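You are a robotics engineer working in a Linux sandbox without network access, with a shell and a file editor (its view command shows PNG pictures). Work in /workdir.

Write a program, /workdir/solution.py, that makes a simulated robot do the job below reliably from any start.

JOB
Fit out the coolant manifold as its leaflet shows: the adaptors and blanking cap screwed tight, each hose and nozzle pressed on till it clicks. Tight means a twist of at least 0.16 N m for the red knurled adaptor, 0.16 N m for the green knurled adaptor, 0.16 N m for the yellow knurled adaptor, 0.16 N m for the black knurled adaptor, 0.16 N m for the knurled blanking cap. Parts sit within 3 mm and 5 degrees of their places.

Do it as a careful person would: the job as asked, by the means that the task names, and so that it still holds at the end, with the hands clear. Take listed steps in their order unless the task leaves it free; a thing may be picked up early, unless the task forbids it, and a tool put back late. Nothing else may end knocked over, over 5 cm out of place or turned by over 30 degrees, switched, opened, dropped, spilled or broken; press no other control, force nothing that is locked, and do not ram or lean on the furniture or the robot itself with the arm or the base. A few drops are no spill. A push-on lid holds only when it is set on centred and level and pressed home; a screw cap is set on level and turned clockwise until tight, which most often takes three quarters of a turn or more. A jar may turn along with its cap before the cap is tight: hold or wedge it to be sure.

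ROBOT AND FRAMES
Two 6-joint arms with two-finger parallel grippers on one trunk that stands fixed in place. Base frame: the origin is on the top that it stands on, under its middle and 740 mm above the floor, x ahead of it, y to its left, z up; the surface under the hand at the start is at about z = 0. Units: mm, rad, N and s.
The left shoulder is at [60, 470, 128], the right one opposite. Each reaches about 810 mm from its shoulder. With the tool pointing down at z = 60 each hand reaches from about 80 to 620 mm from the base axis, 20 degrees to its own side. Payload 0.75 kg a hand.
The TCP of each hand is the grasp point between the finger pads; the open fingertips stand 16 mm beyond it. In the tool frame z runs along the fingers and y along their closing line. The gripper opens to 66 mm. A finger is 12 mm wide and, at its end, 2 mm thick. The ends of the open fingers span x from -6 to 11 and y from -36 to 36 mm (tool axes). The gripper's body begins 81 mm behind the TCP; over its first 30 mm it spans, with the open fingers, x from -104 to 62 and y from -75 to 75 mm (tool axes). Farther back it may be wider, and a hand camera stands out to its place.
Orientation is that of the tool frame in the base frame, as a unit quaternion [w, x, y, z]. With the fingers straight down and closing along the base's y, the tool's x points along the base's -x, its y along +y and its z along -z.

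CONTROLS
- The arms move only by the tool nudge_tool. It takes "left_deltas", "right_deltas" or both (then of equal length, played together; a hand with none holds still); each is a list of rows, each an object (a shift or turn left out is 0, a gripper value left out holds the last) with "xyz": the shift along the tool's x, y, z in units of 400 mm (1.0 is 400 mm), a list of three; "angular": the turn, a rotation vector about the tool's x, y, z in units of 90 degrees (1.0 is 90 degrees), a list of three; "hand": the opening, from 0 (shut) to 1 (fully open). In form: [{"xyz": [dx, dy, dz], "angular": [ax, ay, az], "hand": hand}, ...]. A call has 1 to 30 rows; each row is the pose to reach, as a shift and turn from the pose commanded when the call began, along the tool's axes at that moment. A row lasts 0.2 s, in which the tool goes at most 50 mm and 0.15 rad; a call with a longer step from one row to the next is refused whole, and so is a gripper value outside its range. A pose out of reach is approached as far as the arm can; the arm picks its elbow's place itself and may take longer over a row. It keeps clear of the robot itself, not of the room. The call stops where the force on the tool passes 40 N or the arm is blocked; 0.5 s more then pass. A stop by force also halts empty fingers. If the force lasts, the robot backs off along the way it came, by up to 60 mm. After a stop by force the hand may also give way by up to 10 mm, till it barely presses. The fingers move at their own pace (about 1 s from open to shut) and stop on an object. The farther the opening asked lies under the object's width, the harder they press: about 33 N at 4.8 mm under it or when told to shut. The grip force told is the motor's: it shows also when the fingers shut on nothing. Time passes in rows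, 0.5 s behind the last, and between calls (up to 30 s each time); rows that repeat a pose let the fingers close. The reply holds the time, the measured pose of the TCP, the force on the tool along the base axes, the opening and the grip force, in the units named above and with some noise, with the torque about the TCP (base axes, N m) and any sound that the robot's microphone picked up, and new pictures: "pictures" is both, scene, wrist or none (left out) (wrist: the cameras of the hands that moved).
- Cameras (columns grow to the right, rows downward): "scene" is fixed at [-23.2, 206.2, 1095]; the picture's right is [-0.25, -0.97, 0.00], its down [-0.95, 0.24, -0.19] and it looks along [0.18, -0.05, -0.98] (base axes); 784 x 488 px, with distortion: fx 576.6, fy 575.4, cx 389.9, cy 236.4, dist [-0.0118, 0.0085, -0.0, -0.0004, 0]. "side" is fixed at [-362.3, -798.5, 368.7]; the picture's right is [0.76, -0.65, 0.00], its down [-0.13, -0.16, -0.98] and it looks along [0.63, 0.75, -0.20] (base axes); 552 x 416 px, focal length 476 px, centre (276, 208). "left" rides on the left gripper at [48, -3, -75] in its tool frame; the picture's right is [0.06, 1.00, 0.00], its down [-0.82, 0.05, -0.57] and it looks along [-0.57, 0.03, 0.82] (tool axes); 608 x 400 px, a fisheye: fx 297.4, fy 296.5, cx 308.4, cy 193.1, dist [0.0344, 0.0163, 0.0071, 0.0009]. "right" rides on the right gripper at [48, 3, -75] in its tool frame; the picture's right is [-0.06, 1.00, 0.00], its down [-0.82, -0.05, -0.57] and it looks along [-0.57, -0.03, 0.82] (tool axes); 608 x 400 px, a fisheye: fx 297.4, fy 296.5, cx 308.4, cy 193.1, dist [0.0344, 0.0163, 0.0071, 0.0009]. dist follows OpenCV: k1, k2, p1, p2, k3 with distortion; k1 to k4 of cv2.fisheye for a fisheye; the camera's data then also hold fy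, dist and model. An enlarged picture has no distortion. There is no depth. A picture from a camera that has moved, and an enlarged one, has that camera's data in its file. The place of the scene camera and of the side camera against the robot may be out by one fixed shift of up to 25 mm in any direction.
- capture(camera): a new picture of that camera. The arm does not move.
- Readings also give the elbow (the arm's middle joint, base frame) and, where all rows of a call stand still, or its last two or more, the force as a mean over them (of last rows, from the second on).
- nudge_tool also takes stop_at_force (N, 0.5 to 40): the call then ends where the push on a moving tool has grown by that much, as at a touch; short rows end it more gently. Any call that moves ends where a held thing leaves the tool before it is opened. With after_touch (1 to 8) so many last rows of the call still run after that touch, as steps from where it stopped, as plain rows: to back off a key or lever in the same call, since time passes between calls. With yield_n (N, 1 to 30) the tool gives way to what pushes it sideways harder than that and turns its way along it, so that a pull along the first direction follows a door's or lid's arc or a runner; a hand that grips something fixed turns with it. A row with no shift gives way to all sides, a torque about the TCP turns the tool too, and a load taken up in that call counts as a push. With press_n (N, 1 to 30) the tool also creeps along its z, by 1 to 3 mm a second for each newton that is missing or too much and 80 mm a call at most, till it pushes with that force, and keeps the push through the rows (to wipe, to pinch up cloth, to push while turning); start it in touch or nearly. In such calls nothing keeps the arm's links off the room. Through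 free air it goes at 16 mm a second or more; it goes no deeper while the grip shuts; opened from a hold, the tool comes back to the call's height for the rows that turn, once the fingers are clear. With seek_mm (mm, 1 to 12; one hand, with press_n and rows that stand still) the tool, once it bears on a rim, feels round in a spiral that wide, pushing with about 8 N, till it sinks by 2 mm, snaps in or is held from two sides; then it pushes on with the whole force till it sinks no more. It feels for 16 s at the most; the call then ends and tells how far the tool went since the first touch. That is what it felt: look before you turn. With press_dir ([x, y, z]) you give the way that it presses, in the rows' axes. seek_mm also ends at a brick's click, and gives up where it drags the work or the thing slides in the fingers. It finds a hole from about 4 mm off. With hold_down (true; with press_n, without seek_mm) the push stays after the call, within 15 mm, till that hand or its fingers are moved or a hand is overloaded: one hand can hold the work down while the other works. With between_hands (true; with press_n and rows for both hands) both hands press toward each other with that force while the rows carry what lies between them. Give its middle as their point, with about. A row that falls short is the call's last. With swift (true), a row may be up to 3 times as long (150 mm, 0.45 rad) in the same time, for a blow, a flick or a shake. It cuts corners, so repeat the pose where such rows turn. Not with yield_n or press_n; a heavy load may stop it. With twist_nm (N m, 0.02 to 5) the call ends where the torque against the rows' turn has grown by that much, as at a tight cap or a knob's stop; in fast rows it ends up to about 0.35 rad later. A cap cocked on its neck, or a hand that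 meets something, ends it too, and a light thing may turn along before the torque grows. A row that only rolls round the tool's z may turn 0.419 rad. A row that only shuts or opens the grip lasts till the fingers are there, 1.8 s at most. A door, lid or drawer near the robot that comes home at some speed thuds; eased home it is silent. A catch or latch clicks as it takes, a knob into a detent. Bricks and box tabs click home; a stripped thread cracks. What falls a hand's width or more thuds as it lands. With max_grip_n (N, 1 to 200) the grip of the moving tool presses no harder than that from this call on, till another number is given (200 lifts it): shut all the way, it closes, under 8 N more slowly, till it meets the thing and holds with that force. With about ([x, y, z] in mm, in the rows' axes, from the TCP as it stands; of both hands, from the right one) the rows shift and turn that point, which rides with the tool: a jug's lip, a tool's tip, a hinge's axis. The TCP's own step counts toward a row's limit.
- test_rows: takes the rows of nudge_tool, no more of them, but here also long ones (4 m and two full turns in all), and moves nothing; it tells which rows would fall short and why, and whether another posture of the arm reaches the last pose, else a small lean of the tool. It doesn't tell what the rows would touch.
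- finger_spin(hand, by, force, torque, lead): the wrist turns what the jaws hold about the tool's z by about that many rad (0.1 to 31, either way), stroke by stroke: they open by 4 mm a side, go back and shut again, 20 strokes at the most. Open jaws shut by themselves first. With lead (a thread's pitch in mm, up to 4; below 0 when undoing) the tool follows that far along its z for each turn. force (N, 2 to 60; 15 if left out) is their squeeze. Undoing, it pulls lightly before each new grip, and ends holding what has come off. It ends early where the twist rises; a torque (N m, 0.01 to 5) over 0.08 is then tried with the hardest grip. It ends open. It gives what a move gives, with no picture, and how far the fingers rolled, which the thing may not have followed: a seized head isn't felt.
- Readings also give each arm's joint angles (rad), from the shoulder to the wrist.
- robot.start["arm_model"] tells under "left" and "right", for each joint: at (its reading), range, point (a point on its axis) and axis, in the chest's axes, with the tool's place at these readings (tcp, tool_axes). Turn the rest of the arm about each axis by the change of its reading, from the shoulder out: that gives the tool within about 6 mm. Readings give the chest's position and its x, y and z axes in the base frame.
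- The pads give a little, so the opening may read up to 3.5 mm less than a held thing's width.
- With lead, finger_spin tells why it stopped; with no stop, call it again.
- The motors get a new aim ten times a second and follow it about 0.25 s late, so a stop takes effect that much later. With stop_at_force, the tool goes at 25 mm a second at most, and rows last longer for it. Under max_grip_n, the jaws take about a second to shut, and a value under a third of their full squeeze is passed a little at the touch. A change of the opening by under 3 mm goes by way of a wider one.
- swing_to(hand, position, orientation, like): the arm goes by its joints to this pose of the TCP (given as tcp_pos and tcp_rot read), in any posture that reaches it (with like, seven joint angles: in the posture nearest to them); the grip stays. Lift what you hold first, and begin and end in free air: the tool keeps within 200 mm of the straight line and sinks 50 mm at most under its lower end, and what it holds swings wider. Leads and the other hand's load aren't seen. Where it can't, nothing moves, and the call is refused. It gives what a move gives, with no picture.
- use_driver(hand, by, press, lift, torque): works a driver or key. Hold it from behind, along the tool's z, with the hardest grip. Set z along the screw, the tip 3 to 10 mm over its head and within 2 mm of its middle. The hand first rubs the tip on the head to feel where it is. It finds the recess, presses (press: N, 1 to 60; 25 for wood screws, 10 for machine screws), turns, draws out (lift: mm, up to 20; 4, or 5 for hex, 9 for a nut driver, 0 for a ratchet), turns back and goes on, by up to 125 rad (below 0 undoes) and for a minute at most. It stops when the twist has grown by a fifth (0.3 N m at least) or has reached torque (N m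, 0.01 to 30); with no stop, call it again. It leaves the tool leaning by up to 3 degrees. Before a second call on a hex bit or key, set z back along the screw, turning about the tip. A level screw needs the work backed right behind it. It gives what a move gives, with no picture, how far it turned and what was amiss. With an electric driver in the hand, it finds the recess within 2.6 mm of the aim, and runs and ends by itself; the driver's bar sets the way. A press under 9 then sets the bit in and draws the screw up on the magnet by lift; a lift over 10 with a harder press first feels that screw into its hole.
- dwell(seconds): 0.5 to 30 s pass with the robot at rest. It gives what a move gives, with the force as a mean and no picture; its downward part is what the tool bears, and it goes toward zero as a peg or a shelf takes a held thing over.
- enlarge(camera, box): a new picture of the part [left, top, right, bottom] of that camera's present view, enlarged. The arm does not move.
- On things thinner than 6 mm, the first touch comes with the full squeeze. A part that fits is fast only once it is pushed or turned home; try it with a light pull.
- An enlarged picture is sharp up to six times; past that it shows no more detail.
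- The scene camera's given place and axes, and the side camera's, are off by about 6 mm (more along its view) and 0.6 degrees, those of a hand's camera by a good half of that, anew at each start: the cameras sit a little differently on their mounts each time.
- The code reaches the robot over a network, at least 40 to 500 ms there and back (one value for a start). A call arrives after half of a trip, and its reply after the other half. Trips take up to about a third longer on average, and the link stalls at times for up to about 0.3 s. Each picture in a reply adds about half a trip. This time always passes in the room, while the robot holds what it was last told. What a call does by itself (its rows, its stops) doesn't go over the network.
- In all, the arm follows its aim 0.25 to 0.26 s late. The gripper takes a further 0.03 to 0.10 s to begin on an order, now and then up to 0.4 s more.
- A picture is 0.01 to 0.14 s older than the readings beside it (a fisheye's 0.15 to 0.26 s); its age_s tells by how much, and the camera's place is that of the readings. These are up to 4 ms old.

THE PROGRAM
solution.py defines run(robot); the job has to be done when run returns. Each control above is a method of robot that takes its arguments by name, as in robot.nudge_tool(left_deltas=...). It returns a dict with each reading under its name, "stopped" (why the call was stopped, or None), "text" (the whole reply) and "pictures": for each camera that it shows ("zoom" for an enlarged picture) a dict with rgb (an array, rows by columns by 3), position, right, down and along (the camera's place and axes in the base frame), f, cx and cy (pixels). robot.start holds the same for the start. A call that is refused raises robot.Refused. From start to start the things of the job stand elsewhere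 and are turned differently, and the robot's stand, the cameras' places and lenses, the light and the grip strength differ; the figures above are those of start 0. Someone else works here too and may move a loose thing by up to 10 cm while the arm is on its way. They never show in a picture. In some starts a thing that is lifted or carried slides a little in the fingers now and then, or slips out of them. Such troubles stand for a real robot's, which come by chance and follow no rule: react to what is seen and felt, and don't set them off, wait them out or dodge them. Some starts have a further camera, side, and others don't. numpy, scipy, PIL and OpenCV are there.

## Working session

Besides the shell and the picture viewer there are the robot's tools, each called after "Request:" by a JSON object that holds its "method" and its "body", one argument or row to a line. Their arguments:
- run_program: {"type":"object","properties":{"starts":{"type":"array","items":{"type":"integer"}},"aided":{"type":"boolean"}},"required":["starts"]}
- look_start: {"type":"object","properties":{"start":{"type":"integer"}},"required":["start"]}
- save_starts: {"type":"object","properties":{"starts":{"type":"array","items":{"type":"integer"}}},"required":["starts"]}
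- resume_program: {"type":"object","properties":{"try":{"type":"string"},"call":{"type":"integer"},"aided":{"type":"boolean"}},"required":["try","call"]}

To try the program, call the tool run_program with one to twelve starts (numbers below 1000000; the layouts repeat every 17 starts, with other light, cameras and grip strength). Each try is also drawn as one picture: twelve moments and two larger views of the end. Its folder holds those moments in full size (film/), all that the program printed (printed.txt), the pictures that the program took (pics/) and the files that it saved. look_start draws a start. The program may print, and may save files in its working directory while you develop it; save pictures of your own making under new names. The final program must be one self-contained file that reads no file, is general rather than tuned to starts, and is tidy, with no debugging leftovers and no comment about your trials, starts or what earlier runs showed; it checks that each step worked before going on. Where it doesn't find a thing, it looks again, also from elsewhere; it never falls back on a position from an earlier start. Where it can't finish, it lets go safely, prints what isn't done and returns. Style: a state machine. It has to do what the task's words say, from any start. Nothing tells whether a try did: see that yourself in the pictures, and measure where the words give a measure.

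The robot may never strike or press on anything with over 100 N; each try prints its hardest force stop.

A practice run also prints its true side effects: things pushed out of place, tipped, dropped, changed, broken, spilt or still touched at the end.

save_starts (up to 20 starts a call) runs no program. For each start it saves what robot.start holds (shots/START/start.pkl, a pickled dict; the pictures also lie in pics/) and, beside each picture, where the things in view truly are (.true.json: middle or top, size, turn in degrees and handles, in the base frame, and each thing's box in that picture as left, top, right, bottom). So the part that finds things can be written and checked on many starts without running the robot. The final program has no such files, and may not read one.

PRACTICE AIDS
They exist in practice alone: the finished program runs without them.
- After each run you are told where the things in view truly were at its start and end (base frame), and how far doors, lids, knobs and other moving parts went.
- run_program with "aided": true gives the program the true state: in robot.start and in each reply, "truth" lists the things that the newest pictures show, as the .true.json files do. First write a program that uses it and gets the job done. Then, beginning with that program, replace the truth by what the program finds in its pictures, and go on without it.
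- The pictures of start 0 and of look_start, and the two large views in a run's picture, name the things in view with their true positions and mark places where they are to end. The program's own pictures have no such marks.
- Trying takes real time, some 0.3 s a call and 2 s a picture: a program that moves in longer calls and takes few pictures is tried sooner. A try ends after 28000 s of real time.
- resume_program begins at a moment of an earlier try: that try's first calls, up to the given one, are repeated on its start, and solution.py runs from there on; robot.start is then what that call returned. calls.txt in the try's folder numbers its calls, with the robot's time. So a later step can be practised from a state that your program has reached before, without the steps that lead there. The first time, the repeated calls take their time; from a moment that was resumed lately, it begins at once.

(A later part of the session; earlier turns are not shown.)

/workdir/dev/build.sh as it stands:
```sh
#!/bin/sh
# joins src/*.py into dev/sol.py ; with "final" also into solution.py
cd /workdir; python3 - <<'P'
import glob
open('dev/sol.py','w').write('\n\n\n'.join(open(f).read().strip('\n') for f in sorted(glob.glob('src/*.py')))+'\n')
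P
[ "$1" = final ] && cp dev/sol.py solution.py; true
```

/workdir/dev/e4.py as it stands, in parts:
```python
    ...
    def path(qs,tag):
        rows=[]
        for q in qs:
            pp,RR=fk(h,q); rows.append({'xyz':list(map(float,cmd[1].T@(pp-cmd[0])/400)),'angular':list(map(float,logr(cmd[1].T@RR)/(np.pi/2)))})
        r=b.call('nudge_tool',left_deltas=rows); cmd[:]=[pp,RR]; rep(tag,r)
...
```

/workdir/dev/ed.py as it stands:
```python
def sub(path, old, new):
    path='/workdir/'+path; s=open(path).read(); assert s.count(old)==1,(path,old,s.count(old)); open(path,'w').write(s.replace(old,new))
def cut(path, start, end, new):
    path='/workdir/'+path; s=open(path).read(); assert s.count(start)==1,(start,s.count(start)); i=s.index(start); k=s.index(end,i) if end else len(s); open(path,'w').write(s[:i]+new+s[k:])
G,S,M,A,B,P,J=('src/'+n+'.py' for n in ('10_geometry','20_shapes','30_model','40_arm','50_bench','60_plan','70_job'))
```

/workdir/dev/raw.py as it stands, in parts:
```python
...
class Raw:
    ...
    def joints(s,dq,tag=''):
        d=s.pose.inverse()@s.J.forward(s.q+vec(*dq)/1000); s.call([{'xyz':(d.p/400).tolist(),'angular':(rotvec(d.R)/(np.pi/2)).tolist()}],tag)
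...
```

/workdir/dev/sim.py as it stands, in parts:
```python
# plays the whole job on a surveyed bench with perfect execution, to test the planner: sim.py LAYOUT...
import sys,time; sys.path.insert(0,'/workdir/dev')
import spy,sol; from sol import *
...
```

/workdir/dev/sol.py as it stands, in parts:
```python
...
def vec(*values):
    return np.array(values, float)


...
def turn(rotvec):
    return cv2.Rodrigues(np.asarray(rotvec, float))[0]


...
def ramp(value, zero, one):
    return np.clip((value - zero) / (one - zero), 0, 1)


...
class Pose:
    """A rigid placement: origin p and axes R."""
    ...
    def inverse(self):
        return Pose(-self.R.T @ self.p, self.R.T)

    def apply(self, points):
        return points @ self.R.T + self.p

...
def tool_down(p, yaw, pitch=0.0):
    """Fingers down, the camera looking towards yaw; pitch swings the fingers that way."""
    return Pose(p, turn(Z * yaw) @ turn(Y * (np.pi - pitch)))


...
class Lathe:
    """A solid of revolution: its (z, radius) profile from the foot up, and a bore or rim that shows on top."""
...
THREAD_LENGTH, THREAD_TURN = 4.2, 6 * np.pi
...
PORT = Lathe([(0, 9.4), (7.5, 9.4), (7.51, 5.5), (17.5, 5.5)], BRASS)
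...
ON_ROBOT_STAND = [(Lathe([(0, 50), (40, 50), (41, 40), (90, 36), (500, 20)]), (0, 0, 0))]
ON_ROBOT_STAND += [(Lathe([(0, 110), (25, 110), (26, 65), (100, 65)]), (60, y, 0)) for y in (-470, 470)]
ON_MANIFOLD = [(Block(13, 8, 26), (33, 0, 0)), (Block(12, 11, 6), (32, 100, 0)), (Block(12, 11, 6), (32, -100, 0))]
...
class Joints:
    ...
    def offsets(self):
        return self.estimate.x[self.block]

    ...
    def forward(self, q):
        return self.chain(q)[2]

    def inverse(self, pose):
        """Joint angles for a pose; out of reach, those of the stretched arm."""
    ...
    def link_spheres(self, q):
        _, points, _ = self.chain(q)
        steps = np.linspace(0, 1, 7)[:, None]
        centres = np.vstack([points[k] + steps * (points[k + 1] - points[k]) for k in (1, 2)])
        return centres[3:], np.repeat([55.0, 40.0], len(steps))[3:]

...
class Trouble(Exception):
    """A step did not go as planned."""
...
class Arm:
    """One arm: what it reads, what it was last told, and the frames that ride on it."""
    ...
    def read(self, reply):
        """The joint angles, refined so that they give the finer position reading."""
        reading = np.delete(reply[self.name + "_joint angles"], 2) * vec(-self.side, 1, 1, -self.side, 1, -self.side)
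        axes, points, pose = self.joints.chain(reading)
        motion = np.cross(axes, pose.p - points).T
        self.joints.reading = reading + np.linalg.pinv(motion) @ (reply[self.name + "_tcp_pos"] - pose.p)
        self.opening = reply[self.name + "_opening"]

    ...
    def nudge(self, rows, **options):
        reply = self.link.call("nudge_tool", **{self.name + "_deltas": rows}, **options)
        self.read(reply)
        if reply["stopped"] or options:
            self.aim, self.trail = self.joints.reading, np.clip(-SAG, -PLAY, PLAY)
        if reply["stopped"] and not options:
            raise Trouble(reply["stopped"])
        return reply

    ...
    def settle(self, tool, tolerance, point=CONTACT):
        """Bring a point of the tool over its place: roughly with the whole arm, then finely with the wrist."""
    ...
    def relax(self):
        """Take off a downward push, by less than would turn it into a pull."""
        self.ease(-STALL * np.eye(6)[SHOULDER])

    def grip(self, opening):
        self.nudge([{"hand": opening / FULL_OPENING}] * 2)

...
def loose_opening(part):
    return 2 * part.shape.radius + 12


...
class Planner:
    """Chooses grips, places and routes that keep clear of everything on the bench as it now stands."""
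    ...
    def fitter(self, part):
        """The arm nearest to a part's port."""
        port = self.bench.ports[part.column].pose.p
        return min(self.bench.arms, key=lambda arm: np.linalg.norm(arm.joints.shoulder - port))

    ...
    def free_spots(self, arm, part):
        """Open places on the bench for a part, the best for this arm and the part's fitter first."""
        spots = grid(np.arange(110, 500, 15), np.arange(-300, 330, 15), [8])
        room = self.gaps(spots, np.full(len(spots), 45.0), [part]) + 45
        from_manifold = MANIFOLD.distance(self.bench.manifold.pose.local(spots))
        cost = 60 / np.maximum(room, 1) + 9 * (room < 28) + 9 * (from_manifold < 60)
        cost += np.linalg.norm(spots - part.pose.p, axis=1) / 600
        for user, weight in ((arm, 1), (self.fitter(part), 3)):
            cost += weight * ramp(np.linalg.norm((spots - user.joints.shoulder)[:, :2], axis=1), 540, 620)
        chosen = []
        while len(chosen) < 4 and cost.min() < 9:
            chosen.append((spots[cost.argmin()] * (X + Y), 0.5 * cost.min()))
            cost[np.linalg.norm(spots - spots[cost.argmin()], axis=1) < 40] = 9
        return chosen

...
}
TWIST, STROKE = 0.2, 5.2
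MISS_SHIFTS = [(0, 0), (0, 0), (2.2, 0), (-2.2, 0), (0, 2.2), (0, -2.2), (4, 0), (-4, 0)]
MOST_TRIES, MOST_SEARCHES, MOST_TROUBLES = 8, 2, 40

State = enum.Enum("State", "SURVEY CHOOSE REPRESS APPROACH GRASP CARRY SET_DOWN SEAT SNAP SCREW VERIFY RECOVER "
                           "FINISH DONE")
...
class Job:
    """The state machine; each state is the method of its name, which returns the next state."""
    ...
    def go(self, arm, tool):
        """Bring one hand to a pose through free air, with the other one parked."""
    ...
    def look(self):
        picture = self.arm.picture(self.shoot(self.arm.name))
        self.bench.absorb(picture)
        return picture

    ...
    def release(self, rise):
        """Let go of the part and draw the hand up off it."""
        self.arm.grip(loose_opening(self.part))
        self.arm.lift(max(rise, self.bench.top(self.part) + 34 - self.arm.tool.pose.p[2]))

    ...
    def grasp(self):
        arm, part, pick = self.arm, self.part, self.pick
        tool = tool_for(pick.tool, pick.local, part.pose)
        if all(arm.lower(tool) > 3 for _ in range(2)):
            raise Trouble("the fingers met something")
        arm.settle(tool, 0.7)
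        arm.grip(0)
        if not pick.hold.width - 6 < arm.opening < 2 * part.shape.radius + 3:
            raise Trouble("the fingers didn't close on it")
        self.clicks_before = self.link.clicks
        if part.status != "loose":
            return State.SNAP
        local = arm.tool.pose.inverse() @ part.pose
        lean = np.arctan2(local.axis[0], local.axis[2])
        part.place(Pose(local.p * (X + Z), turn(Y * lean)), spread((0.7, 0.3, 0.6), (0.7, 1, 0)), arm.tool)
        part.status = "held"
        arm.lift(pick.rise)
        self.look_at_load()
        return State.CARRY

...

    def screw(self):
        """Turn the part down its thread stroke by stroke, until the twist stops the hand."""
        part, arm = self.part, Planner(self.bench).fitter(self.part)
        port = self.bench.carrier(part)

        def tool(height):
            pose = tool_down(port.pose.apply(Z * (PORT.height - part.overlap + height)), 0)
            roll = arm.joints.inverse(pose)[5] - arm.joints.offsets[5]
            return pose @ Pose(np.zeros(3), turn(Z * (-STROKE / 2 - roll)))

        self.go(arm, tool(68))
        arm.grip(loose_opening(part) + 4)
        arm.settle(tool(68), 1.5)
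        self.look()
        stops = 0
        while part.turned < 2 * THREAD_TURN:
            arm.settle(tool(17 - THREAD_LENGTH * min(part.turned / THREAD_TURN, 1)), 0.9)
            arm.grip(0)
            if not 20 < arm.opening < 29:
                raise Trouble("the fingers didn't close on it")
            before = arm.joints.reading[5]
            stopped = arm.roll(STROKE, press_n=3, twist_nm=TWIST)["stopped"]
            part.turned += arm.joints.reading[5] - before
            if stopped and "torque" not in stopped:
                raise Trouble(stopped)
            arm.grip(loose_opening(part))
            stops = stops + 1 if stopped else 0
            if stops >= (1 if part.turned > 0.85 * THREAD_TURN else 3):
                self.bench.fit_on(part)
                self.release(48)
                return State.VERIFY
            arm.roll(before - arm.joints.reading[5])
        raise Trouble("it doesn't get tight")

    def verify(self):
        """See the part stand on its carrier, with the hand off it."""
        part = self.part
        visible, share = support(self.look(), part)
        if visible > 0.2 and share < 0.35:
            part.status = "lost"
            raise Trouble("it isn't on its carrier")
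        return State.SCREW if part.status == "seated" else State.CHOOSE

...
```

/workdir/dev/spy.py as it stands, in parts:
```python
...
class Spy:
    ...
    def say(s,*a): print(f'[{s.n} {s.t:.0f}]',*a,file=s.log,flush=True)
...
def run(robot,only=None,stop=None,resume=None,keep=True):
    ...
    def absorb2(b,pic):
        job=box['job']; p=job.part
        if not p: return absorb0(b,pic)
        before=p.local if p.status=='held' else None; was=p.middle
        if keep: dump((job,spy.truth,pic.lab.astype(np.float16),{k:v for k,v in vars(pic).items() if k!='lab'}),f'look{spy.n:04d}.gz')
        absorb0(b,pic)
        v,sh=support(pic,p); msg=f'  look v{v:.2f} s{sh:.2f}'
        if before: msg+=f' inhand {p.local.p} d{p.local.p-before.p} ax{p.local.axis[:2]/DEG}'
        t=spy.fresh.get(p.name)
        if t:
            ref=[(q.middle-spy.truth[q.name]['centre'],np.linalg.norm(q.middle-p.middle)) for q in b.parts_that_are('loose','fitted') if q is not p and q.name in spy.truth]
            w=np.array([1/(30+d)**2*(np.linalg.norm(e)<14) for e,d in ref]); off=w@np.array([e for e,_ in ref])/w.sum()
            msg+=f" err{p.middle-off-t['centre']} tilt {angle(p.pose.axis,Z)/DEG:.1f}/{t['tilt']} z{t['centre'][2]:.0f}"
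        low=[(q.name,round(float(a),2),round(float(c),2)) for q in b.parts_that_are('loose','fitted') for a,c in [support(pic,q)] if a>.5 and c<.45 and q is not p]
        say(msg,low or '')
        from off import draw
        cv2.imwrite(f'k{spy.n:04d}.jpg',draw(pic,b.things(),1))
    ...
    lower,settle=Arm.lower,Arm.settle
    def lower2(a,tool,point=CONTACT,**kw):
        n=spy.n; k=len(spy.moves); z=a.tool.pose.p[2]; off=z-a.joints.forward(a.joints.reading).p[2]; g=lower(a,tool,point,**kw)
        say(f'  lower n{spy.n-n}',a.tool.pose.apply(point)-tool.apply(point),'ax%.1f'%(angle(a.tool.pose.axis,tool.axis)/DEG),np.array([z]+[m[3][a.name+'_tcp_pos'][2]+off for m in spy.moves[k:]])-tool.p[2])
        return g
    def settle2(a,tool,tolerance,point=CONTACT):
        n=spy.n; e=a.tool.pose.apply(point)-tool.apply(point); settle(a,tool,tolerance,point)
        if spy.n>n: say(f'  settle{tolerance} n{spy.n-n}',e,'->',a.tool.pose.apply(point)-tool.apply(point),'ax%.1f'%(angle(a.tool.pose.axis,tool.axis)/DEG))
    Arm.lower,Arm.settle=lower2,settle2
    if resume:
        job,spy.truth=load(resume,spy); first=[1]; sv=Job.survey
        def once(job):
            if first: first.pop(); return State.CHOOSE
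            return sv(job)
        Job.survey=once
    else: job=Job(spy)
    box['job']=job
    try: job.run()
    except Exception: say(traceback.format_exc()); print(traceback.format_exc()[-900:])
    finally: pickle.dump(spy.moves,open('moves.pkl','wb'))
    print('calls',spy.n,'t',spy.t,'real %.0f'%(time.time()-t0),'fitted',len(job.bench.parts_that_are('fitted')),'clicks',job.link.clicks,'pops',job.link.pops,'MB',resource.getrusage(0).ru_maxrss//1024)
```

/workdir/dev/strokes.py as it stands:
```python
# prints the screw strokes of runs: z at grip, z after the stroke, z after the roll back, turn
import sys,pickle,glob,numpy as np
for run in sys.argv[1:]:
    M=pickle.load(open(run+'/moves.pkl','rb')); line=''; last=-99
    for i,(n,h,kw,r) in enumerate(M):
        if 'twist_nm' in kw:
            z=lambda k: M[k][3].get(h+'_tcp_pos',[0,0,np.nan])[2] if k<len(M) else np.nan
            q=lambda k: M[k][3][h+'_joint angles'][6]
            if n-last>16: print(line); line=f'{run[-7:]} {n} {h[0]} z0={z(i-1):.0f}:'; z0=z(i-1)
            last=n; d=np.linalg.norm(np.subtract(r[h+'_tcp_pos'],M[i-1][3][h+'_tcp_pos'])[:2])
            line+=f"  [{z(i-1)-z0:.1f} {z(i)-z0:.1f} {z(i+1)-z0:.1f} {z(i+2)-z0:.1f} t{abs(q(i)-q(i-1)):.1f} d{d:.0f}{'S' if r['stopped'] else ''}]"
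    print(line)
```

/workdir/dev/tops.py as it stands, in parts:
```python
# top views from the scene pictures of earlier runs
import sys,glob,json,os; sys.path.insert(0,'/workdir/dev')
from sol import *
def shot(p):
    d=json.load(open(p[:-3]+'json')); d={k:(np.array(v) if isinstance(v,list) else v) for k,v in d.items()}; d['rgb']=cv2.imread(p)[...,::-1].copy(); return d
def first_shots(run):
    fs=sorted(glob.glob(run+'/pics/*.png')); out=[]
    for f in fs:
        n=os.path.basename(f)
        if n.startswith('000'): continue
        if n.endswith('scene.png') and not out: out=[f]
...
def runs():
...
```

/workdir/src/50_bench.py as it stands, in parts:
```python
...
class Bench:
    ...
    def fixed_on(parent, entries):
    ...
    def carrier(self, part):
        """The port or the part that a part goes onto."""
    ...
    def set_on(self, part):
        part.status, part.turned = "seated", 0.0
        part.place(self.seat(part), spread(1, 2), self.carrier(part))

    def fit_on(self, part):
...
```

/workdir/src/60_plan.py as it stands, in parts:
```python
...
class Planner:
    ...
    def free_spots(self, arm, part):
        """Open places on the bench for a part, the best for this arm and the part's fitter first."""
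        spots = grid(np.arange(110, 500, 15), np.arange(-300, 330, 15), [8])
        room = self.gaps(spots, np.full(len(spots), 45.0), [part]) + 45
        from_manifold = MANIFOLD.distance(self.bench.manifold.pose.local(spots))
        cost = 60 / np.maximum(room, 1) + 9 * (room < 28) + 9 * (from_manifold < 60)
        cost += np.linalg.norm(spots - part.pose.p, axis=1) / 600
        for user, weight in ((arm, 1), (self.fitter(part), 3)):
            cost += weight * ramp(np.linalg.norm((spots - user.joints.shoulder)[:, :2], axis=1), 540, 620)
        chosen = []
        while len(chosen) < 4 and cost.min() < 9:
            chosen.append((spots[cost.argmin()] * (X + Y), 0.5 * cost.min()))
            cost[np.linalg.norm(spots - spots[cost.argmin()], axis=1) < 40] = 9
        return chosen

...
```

Request:
{"method": "resume_program", "body": {
  "try": "031_start44",
  "call": 183,
  "aided": true
}}

```text
start 44: the program ran to its end; ended at 777 s after 295 calls; force stops 0; side effects: none; picture: runs/032_start44/film.png
truly, at the start (base frame, mm): red knurled adaptor middle [514.0, 276.0, 16.0], turned 116.0 degrees; longest hose middle [440.0, -175.0, 60.0], turned -90.0 degrees; cone nozzle middle [530.0, -233.0, 9.0], turned 101.0 degrees; green knurled adaptor middle [184.0, 251.0, 16.0], turned 90.0 degrees; medium hose middle [423.0, 68.0, 30.0], turned -148.0 degrees; needle nozzle middle [442.0, -46.0, 25.0], turned 53.0 degrees; yellow knurled adaptor middle [216.0, 245.0, 13.0], turned 91.0 degrees; short hose middle [191.0, 70.0, 22.0], turned 111.0 degrees; flare nozzle middle [458.0, -300.0, 18.0], turned 99.0 degrees; black knurled adaptor middle [459.0, 166.0, 16.0], turned 88.0 degrees; long hose middle [287.0, -296.0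, 39.0], turned 62.0 degrees; stub nozzle middle [210.0, -224.0, 12.0], turned -34.0 degrees; knurled blanking cap middle [192.0, -7.0, 9.0], turned 110.0 degrees; wheel arbor middle [455.0, -385.0, 104.0], turned -90.0 degrees; brass bush middle [375.0, -465.0, 26.0], turned -90.0 degrees; knurled nut middle [455.0, -465.0, 20.0], turned -90.0 degrees
truly, at the end (base frame, mm): red knurled adaptor middle [335.0, 128.0, 58.0], turned 55.0 degrees; longest hose middle [440.0, -175.0, 60.0], turned -90.0 degrees; cone nozzle middle [530.0, -233.0, 9.0], turned 101.0 degrees; green knurled adaptor middle [335.0, 74.0, 58.0], turned 71.0 degrees; medium hose middle [423.0, 68.0, 30.0], turned -148.0 degrees; needle nozzle middle [442.0, -46.0, 25.0], turned 53.0 degrees; yellow knurled adaptor middle [335.0, -34.0, 58.0], turned -102.0 degrees; short hose middle [191.0, 70.0, 22.0], turned 111.0 degrees; flare nozzle middle [458.0, -300.0, 18.0], turned 99.0 degrees; black knurled adaptor middle [459.0, 166.0, 16.0], turned 88.0 degrees; long hose middle [287.0, -296.0, 39.0], turned 62.0 degrees; stub nozzle middle [210.0, -224.0, 12.0], turned -34.0 degrees; knurled blanking cap middle [335.0, 20.0, 51.0], turned 125.0 degrees; hose board middle [350.0, -205.0, 10.0], turned -90.0 degrees; coolant header leaflet middle [625.0, 14.0, 133.0], turned -91.0 degrees; address label middle [238.0, 650.0, 75.0], turned -90.0 degrees
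blanking cap after stop 142.0 turned 18.9
    0.03 T0.18 y140.0 d0 | 0.09 T0.23 y137.0 d0 | 0.15 T0.23 y137.0 d1 | 0.21 T0.15 y137.0 d1 | 0.27 T0.18 y137.0 d2 | 0.32 T0.27 y135.0 d2 | 0.37 T0.33 y133.0 d2 | 0.44 T0.35 y130.0 d2 | 0.49 T0.35 y127.0 d2 | 0.55 T0.42 y125.0 d2
    -0.03 T-0.18 y125.0 d0 | -0.08 T-0.30 y125.0 d0 | -0.14 T-0.30 y128.0 d0 | -0.20 T-0.35 y131.0 d0 | -0.27 T-0.28 y135.0 d0 | -0.33 T-0.23 y138.0 d0 | -0.40 T-0.19 y142.0 d1 | -0.46 T-0.17 y146.0 d1 | -0.53 T-0.12 y149.0 d1
    0.05 T0.09 y149.0 d0 | 0.11 T0.13 y146.0 d0 | 0.16 T0.16 y143.0 d0 | 0.22 T0.21 y140.0 d0 | 0.28 T0.25 y137.0 d0 | 0.33 T0.26 y134.0 d0 | 0.38 T0.32 y131.0 d0 | 0.44 T0.31 y127.0 d0 | 0.50 T0.39 y125.0 d0 | 0.55 T0.41 y125.0 d1
end 125.0
yellow adaptor after stop -85.0 turned 18.8
    0.03 T0.19 y-87.0 d0 | 0.09 T0.27 y-90.0 d0 | 0.15 T0.29 y-93.0 d0 | 0.21 T0.25 y-95.0 d1 | 0.27 T0.32 y-98.0 d1 | 0.32 T0.30 y-101.0 d1 | 0.37 T0.42 y-102.0 d1 | 0.43 T0.43 y-102.0 d2 | 0.50 T0.41 y-102.0 d3 | 0.56 T0.37 y-102.0 d3
    -0.03 T-0.29 y-102.0 d0 | -0.10 T-0.21 y-102.0 d0 | -0.15 T-0.21 y-102.0 d0 | -0.22 T-0.22 y-102.0 d0 | -0.27 T-0.31 y-102.0 d0 | -0.33 T-0.32 y-101.0 d0 | -0.39 T-0.33 y-98.0 d1 | -0.45 T-0.29 y-95.0 d1 | -0.52 T-0.27 y-91.0 d1
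    0.04 T0.19 y-92.0 d0 | 0.08 T0.23 y-92.0 d0 | 0.14 T0.31 y-95.0 d0 | 0.20 T0.32 y-98.0 d1 | 0.26 T0.32 y-101.0 d1 | 0.31 T0.39 y-102.0 d1 | 0.36 T0.52 y-102.0 d1 | 0.43 T0.46 y-102.0 d2 | 0.50 T0.38 y-102.0 d3 | 0.58 T0.15 y-102.0 d4
end -102.0
calls 295 t 776.4 real 696 fitted 4 clicks 0 pops 0 MB 122
```

```bash
cd /workdir; cat > /tmp/e.py <<'P'
import sys; sys.path.insert(0,'/workdir/dev')
from ed import *
cut(J,'    def screw(self):','    def verify(','''    def screw(self):
        """Run the part down its thread in quick strokes, and tighten it in slow ones."""
        part, arm = self.part, Planner(self.bench).fitter(self.part)
        port = self.bench.carrier(part)

        def tool(height):
            pose = tool_down(port.pose.apply(Z * (PORT.height - part.overlap + height)), 0)
            roll = arm.joints.inverse(pose)[5] - arm.joints.offsets[5]
            return pose @ Pose(np.zeros(3), turn(Z * (-STROKE / 2 - roll)))

        self.go(arm, tool(68))
        arm.grip(loose_opening(part) + 4)
        arm.settle(tool(68), 1.5)
        self.look()
        snug = False
        for _ in range(MOST_STROKES):
            arm.settle(tool(19 - THREAD_LENGTH * min(part.turned / THREAD_TURN, 1)), 0.9)
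            arm.grip(0)
            if not 20 < arm.opening < 29:
                raise Trouble("the fingers didn't close on it")
            before, free_turn = arm.joints.reading[5], THREAD_TURN - 0.6 - part.turned
            try:
                slowly = snug or free_turn < 0.5
                snug = self.tighten() if slowly else self.run_down(min(free_turn, STROKE))
            finally:
                part.turned += arm.joints.reading[5] - before
            if slowly and snug and part.turned > 0.85 * THREAD_TURN:
                self.bench.fit_on(part)
                self.release(48)
                return State.VERIFY
            arm.grip(loose_opening(part))
            arm.roll(before - arm.joints.reading[5])
        raise Trouble("it doesn't get tight")

    def run_down(self, by):
        """One quick stroke, the first with a light push; True if the twist stopped it."""
        push = {"press_n": 3} if self.part.turned < 1 else {}
        stopped = self.arm.roll(by, twist_nm=SNUG_TWIST, **push)["stopped"]
        if stopped and "torque" not in stopped:
            raise Trouble(stopped)
        if stopped or push:
            self.arm.relax()
        return bool(stopped)

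    def tighten(self):
        """One stroke in small steps, as a stop on torque would spring back; True if the twist was high enough."""
        arm, twists = self.arm, [0.0]
        start = arm.tool.pose.p
        while (twists[-1] < FULL_TWIST and arm.joints.reading[5] < STROKE / 2
               and np.linalg.norm((arm.tool.pose.p - start)[:2]) < 4 and sum(np.array(twists) > SNUG_TWIST) < 7):
            twists.append(arm.twist(0.1 if max(twists) > SNUG_TWIST else 0.2))
        return sorted(twists)[-2] > TIGHT_TWIST

''')
sub(J,"TWIST, STROKE = 0.2, 5.2\n","STROKE = 5.2\nSNUG_TWIST, TIGHT_TWIST, FULL_TWIST = 0.15, 0.25, 0.36  # as read, in N m: the wrist's friction is in them\n")
sub(J,"MOST_TRIES, MOST_SEARCHES, MOST_TROUBLES = 8, 2, 40","MOST_TRIES, MOST_SEARCHES, MOST_STROKES, MOST_TROUBLES = 8, 2, 12, 40")
sub(J,'''        part.status = "held"
''','''        part.status, part.turned = "held", 0.0
''')
sub(B,'''part.status, part.turned = "seated", 0.0''','''part.status = "seated"''')
sub(A,'''        if reply["stopped"] or options:
''','''        if reply["stopped"] or "press_n" in options:
''')
s=open('/workdir/'+A).read().rstrip('\n')+'''

    def twist(self, by):
        """Turn the hand on by a little and hold it there; returns the torque against it."""
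        self.aim = self.aim + vec(0, 0, 0, 0, 0, by)
        reply = self.nudge([{"angular": [0, 0, by / (np.pi / 2)]}] * 4)
        return -self.joints.forward(self.joints.reading).axis @ reply[self.name + "_ft_torque"]
'''
open('/workdir/'+A,'w').write(s)
sub(S,'''ON_ROBOT_STAND += [(Lathe([(0, 110), (25, 110), (26, 65), (100, 65)]), (60, y, 0)) for y in (-470, 470)]''','''ON_ROBOT_STAND += [(Lathe([(0, 110), (130, 105)]), (60, y, 0)) for y in (-470, 470)]''')
sub('dev/spy.py','''    Arm.lower,Arm.settle=lower2,settle2
''','''    Arm.lower,Arm.settle=lower2,settle2
    twist,tighten,tw=Arm.twist,Job.tighten,[]
    def twist2(a,by): tw.append(twist(a,by)); return tw[-1]
    def tighten2(job):
        del tw[:]; p=job.arm.tool.pose.p; r=tighten(job); say('  tighten from %.1f'%job.part.turned,' '.join('%.2f'%t for t in tw),r,'moved',job.arm.tool.pose.p-p); return r
    Arm.twist,Job.tighten=twist2,tighten2
''')
sub('dev/spy.py',''' z{t['centre'][2]:.0f}"''',''' z{t['centre'][2]:.0f}"+(f" yaw{t['yaw']:.0f}" if p.level==0 and p.status in('seated','fitted') else '')''')
P
python3 /tmp/e.py; dev/build.sh; cat dev/sim.py
```

```text
# plays the whole job on a surveyed bench with perfect execution, to test the planner: sim.py LAYOUT...
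import sys,time; sys.path.insert(0,'/workdir/dev')
import spy,sol; from sol import *
class L: clicks=pops=0
def refresh(b):
    for p in b.parts.values(): p.overlap=9.0 if p.level else 5.8
    w=[t for t in b.fixtures if t.shape is WHEEL_BOARD][0]
    keep=[t for t in b.fixtures if not(isinstance(t,Fixed) and (t.parent is w or t.parent is b.manifold and t.shape.height<100))]
    b.fixtures=keep+b.fixed_on(b.manifold,ON_MANIFOLD)+b.fixed_on(w,ON_WHEEL_BOARD)+[Fixed(SHEET,WHEEL_SHEET_EDGE@SHEET_LEAN,w)]
def play(b,tag,verbose=False):
    job=Job.__new__(Job); job.link=L(); job.bench=b; job.suspects=None; job.unclicked=0; out=[]; t0=time.time(); worst=0
    for p in b.parts.values(): p.searches=9
    for step in range(80):
        t1=time.process_time(); st=job.choose(); worst=max(worst,time.process_time()-t1)
        if st is State.FINISH: break
        if st is State.CHOOSE: out.append('noplan'); continue
        p,k,u=job.part,job.pick,job.put; a=k.arm; lean=np.arctan2(-k.local.axis[0],-k.local.axis[2])/DEG
        a.joints.reading=a.reach(tool_down(vec(270,450*a.side,300),0)); a.opening=k.opening
        r1=Planner(b).route(a,a.joints.reading,a.reach(k.start),k.opening,NO_LOAD)
        p.place(k.local,np.zeros(6),a.tool); p.status='held'; a.joints.reading=a.reach(k.tool.shifted(Z*k.rise)); a.opening=k.hold.width
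        r2=Planner(b).route(a,a.joints.reading,a.reach(u.start),k.opening,k.local.apply(p.shape.skin))
        sl=angle(u.target.axis,Z)/DEG
        if verbose or not u.onto_carrier or k.cost>2.4 or u.cost>2.4 or r1 is None or r2 is None:
            out.append(f"{p.name} {a.name[0]} l{lean:.0f} h{np.linalg.norm(k.local.p-CONTACT):.0f} {k.cost:.1f}+{u.cost:.1f} "+('fit' if u.onto_carrier else f'to{u.target.p[:2].round()}t{sl:.0f}')+' NOROUTE1'*(r1 is None)+' NOROUTE2'*(r2 is None))
        if u.onto_carrier: b.fit_on(p); job.link.clicks+=p.level>0
        else: b.set_down(p,Pose(u.target.p*(X+Y)) if sl<45 else u.target,1)
        if u.onto_carrier and p.level==2:
            h=b.carrier(p); g=Planner(b).regrip(h)
            if not g or g.cost>2.4: out.append(f'regrip {h.name} {g and round(g.cost,1)}')
    print(tag,'%.0fs worst %.0f'%(time.time()-t0,worst),'LEFT '+str([p.name for p in b.parts.values() if p.status!='fitted']) if len(b.parts_that_are('fitted'))<13 else '','; '.join(out),flush=True)
if __name__=='__main__':
    for s in map(int,sys.argv[1:]):
        b,truth=spy.load(f'/workdir/benches/b{s}.gz'); refresh(b); play(b,s,len(sys.argv)==2)
```

```bash
cd /workdir; cat > /tmp/e.py <<'P'
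import sys; sys.path.insert(0,'/workdir/dev')
from ed import *
cut(J,'    def tighten(self):','    def verify(','''    def tighten(self):
        """One stroke in small steps, as a stop on torque would spring back; True if the twist was high enough."""
        arm, twists, held = self.arm, np.zeros(1), 0.0
        start = arm.tool.pose.p
        while (held < FULL_TWIST and (twists > SNUG_TWIST).sum() < 7 and arm.joints.reading[5] < STROKE / 2
               and np.linalg.norm(arm.tool.pose.p - start) < 5):
            twists = np.append(twists, arm.twist(0.1 if twists.max() > SNUG_TWIST else 0.2))
            held = np.sort(twists)[-2]
        return held > TIGHT_TWIST

''')
sub(J,"0.15, 0.25, 0.36","0.15, 0.25, 0.33")
sub(A,"return centres[3:], np.repeat([55.0, 40.0], len(steps))[3:]","return centres[4:], np.repeat([55.0, 40.0], len(steps))[4:]")
sub('dev/sim.py',"    b.fixtures=keep+","    keep=b.fixed_on(keep[0].parent,ON_ROBOT_STAND)+keep[3:]\n    b.fixtures=keep+")
P
python3 /tmp/e.py; dev/build.sh; export OMP_NUM_THREADS=1 OPENBLAS_NUM_THREADS=1; (python3 dev/sim.py 0 1 2 3 4 5 6 7 8 > /tmp/a.txt 2>&1 & python3 dev/sim.py 9 10 11 12 13 14 15 16 > /tmp/b.txt 2>&1; wait); cat /tmp/a.txt /tmp/b.txt
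```

```text
0 11s worst 2  
1 13s worst 2  long hose r l90 h25 0.5+6.9 to[ 180. -184.]t90
2 17s worst 3  stub nozzle r l-0 h12 2.9+0.6 to[245.  15.]t0
3 28s worst 3  
4 15s worst 2  stub nozzle r l-0 h10 0.6+0.6 to[170.   0.]t0; cone nozzle r l-0 h10 0.2+0.7 to[200. -45.]t0
5 16s worst 2  needle nozzle l l-15 h10 0.6+0.9 to[155. 105.]t0; longest hose r l-0 h25 0.5+0.6 to[245. -30.]t0; stub nozzle r l-120 h10 0.3+8.6 to[ 180. -306.]t111; stub nozzle r l-60 h10 2.1+2.6 to[ 169. -298.]t12; cone nozzle r l-0 h10 0.2+0.7 to[200. -30.]t0
6 33s worst 4  needle nozzle l l15 h12 1.1+0.8 to[245.  75.]t0
7 14s worst 2  
8 22s worst 4  needle nozzle r l-0 h15 1.8+0.6 to[230. -30.]t0
9 20s worst 2  medium hose r l-90 h25 0.5+7.0 to[200.  71.]t90; stub nozzle r l-75 h15 2.7+3.8 to[ 110. -280.]t24
10 14s worst 1  cone nozzle r l-120 h10 0.5+8.9 to[191. -60.]t109; cone nozzle l l-60 h10 2.0+2.7 to[227. -28.]t12
11 22s worst 3  stub nozzle l l15 h10 1.3+0.9 to[185. 135.]t0; black adaptor l l-0 h15 3.2+0.0 fit
12 13s worst 1  red adaptor l l-60 h10 2.3+2.8 to[198. 192.]t12; short hose r l-90 h10 0.9+6.8 to[ 189. -311.]t90
13 16s worst 2  needle nozzle r l120 h10 1.4+8.5 to[188. -66.]t104; needle nozzle l l60 h10 1.7+2.7 to[188. -40.]t12
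14 33s worst 4  stub nozzle r l-0 h12 1.2+0.6 to[215.  30.]t0; yellow adaptor l l-15 h15 3.7+0.3 fit; longest hose r l-0 h25 0.5+0.7 to[185. -45.]t0; cone nozzle r l-0 h10 0.3+0.7 to[200. -30.]t0
15 13s worst 1  
16 17s worst 2  
```

```bash
cd /workdir; cat > /tmp/e.py <<'P'
import sys; sys.path.insert(0,'/workdir/dev')
from ed import *
sub(P,'''            cost += weight * ramp(np.linalg.norm((spots - user.joints.shoulder)[:, :2], axis=1), 540, 620)
''','''            stretch = np.linalg.norm((spots - user.joints.shoulder)[:, :2], axis=1)
            cost += weight * (ramp(stretch, 540, 620) + ramp(stretch, 270, 200))
''')
P
python3 /tmp/e.py; dev/build.sh; export OMP_NUM_THREADS=1 OPENBLAS_NUM_THREADS=1; (python3 dev/sim.py 1 5 9 > /tmp/a.txt 2>&1 & python3 dev/sim.py 10 12 13 > /tmp/b.txt 2>&1; wait); cat /tmp/a.txt /tmp/b.txt
cat > solution.py <<'P'
import sys; sys.path.insert(0,'/workdir/dev'); import spy, sol
def run(robot):
    spy.run(robot, stop=lambda job,n: job.troubles>=6)
P
```

```text
1 13s worst 2  long hose r l90 h25 0.5+6.9 to[ 180. -184.]t90
5 17s worst 2  needle nozzle l l-15 h10 0.6+0.9 to[155. 105.]t0; longest hose r l-0 h25 0.5+0.6 to[245. -30.]t0; stub nozzle r l-105 h10 0.5+8.6 to[225. -24.]t111; stub nozzle r l-60 h10 2.1+2.6 to[228. -29.]t12; cone nozzle r l-0 h10 0.2+0.7 to[200. -30.]t0
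9 18s worst 2  medium hose r l-90 h25 0.5+7.0 to[200.  71.]t90; stub nozzle r l-75 h15 2.7+3.9 to[108. -64.]t24
10 13s worst 1  cone nozzle r l-120 h10 0.5+8.9 to[191. -60.]t109; cone nozzle l l-60 h10 2.0+2.7 to[227. -28.]t12
12 12s worst 1  red adaptor l l-60 h10 2.3+2.8 to[198. 192.]t12; short hose r l-90 h10 0.9+6.8 to[ 114. -131.]t90
13 16s worst 2  needle nozzle r l120 h10 1.4+8.5 to[188. -66.]t104; needle nozzle l l60 h10 1.7+2.7 to[188. -40.]t12
```

```bash
cd /workdir; sed -i 's/spots = grid(np.arange(110, 500, 15)/spots = grid(np.arange(140, 500, 15)/' src/60_plan.py; dev/build.sh; export OMP_NUM_THREADS=1 OPENBLAS_NUM_THREADS=1; (python3 dev/sim.py 1 5 9 > /tmp/a.txt 2>&1 & python3 dev/sim.py 10 12 13 > /tmp/b.txt 2>&1; wait); cat /tmp/a.txt /tmp/b.txt
```

```text
1 13s worst 2  long hose r l90 h25 0.5+6.9 to[ 180. -184.]t90
5 19s worst 2  needle nozzle l l-15 h10 0.6+0.9 to[155. 105.]t0; longest hose r l-0 h25 0.5+0.6 to[245. -30.]t0; stub nozzle r l-105 h10 0.5+8.6 to[225. -24.]t111; stub nozzle r l-60 h10 2.1+2.6 to[228. -29.]t12; cone nozzle r l-0 h10 0.2+0.7 to[200. -30.]t0
9 20s worst 2  medium hose r l-90 h25 0.5+7.0 to[200.  71.]t90; stub nozzle r l-75 h15 2.7+4.0 to[138. -49.]t24
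10 14s worst 2  cone nozzle r l-120 h10 0.5+8.9 to[191. -60.]t109; cone nozzle l l-60 h10 2.0+2.7 to[227. -28.]t12
12 14s worst 2  red adaptor l l-60 h10 2.3+2.8 to[198. 192.]t12; short hose r l-90 h10 0.9+6.9 to[ 159. -109.]t90
13 17s worst 2  needle nozzle r l120 h10 1.4+8.5 to[188. -66.]t104; needle nozzle l l60 h10 1.7+2.7 to[188. -40.]t12
```

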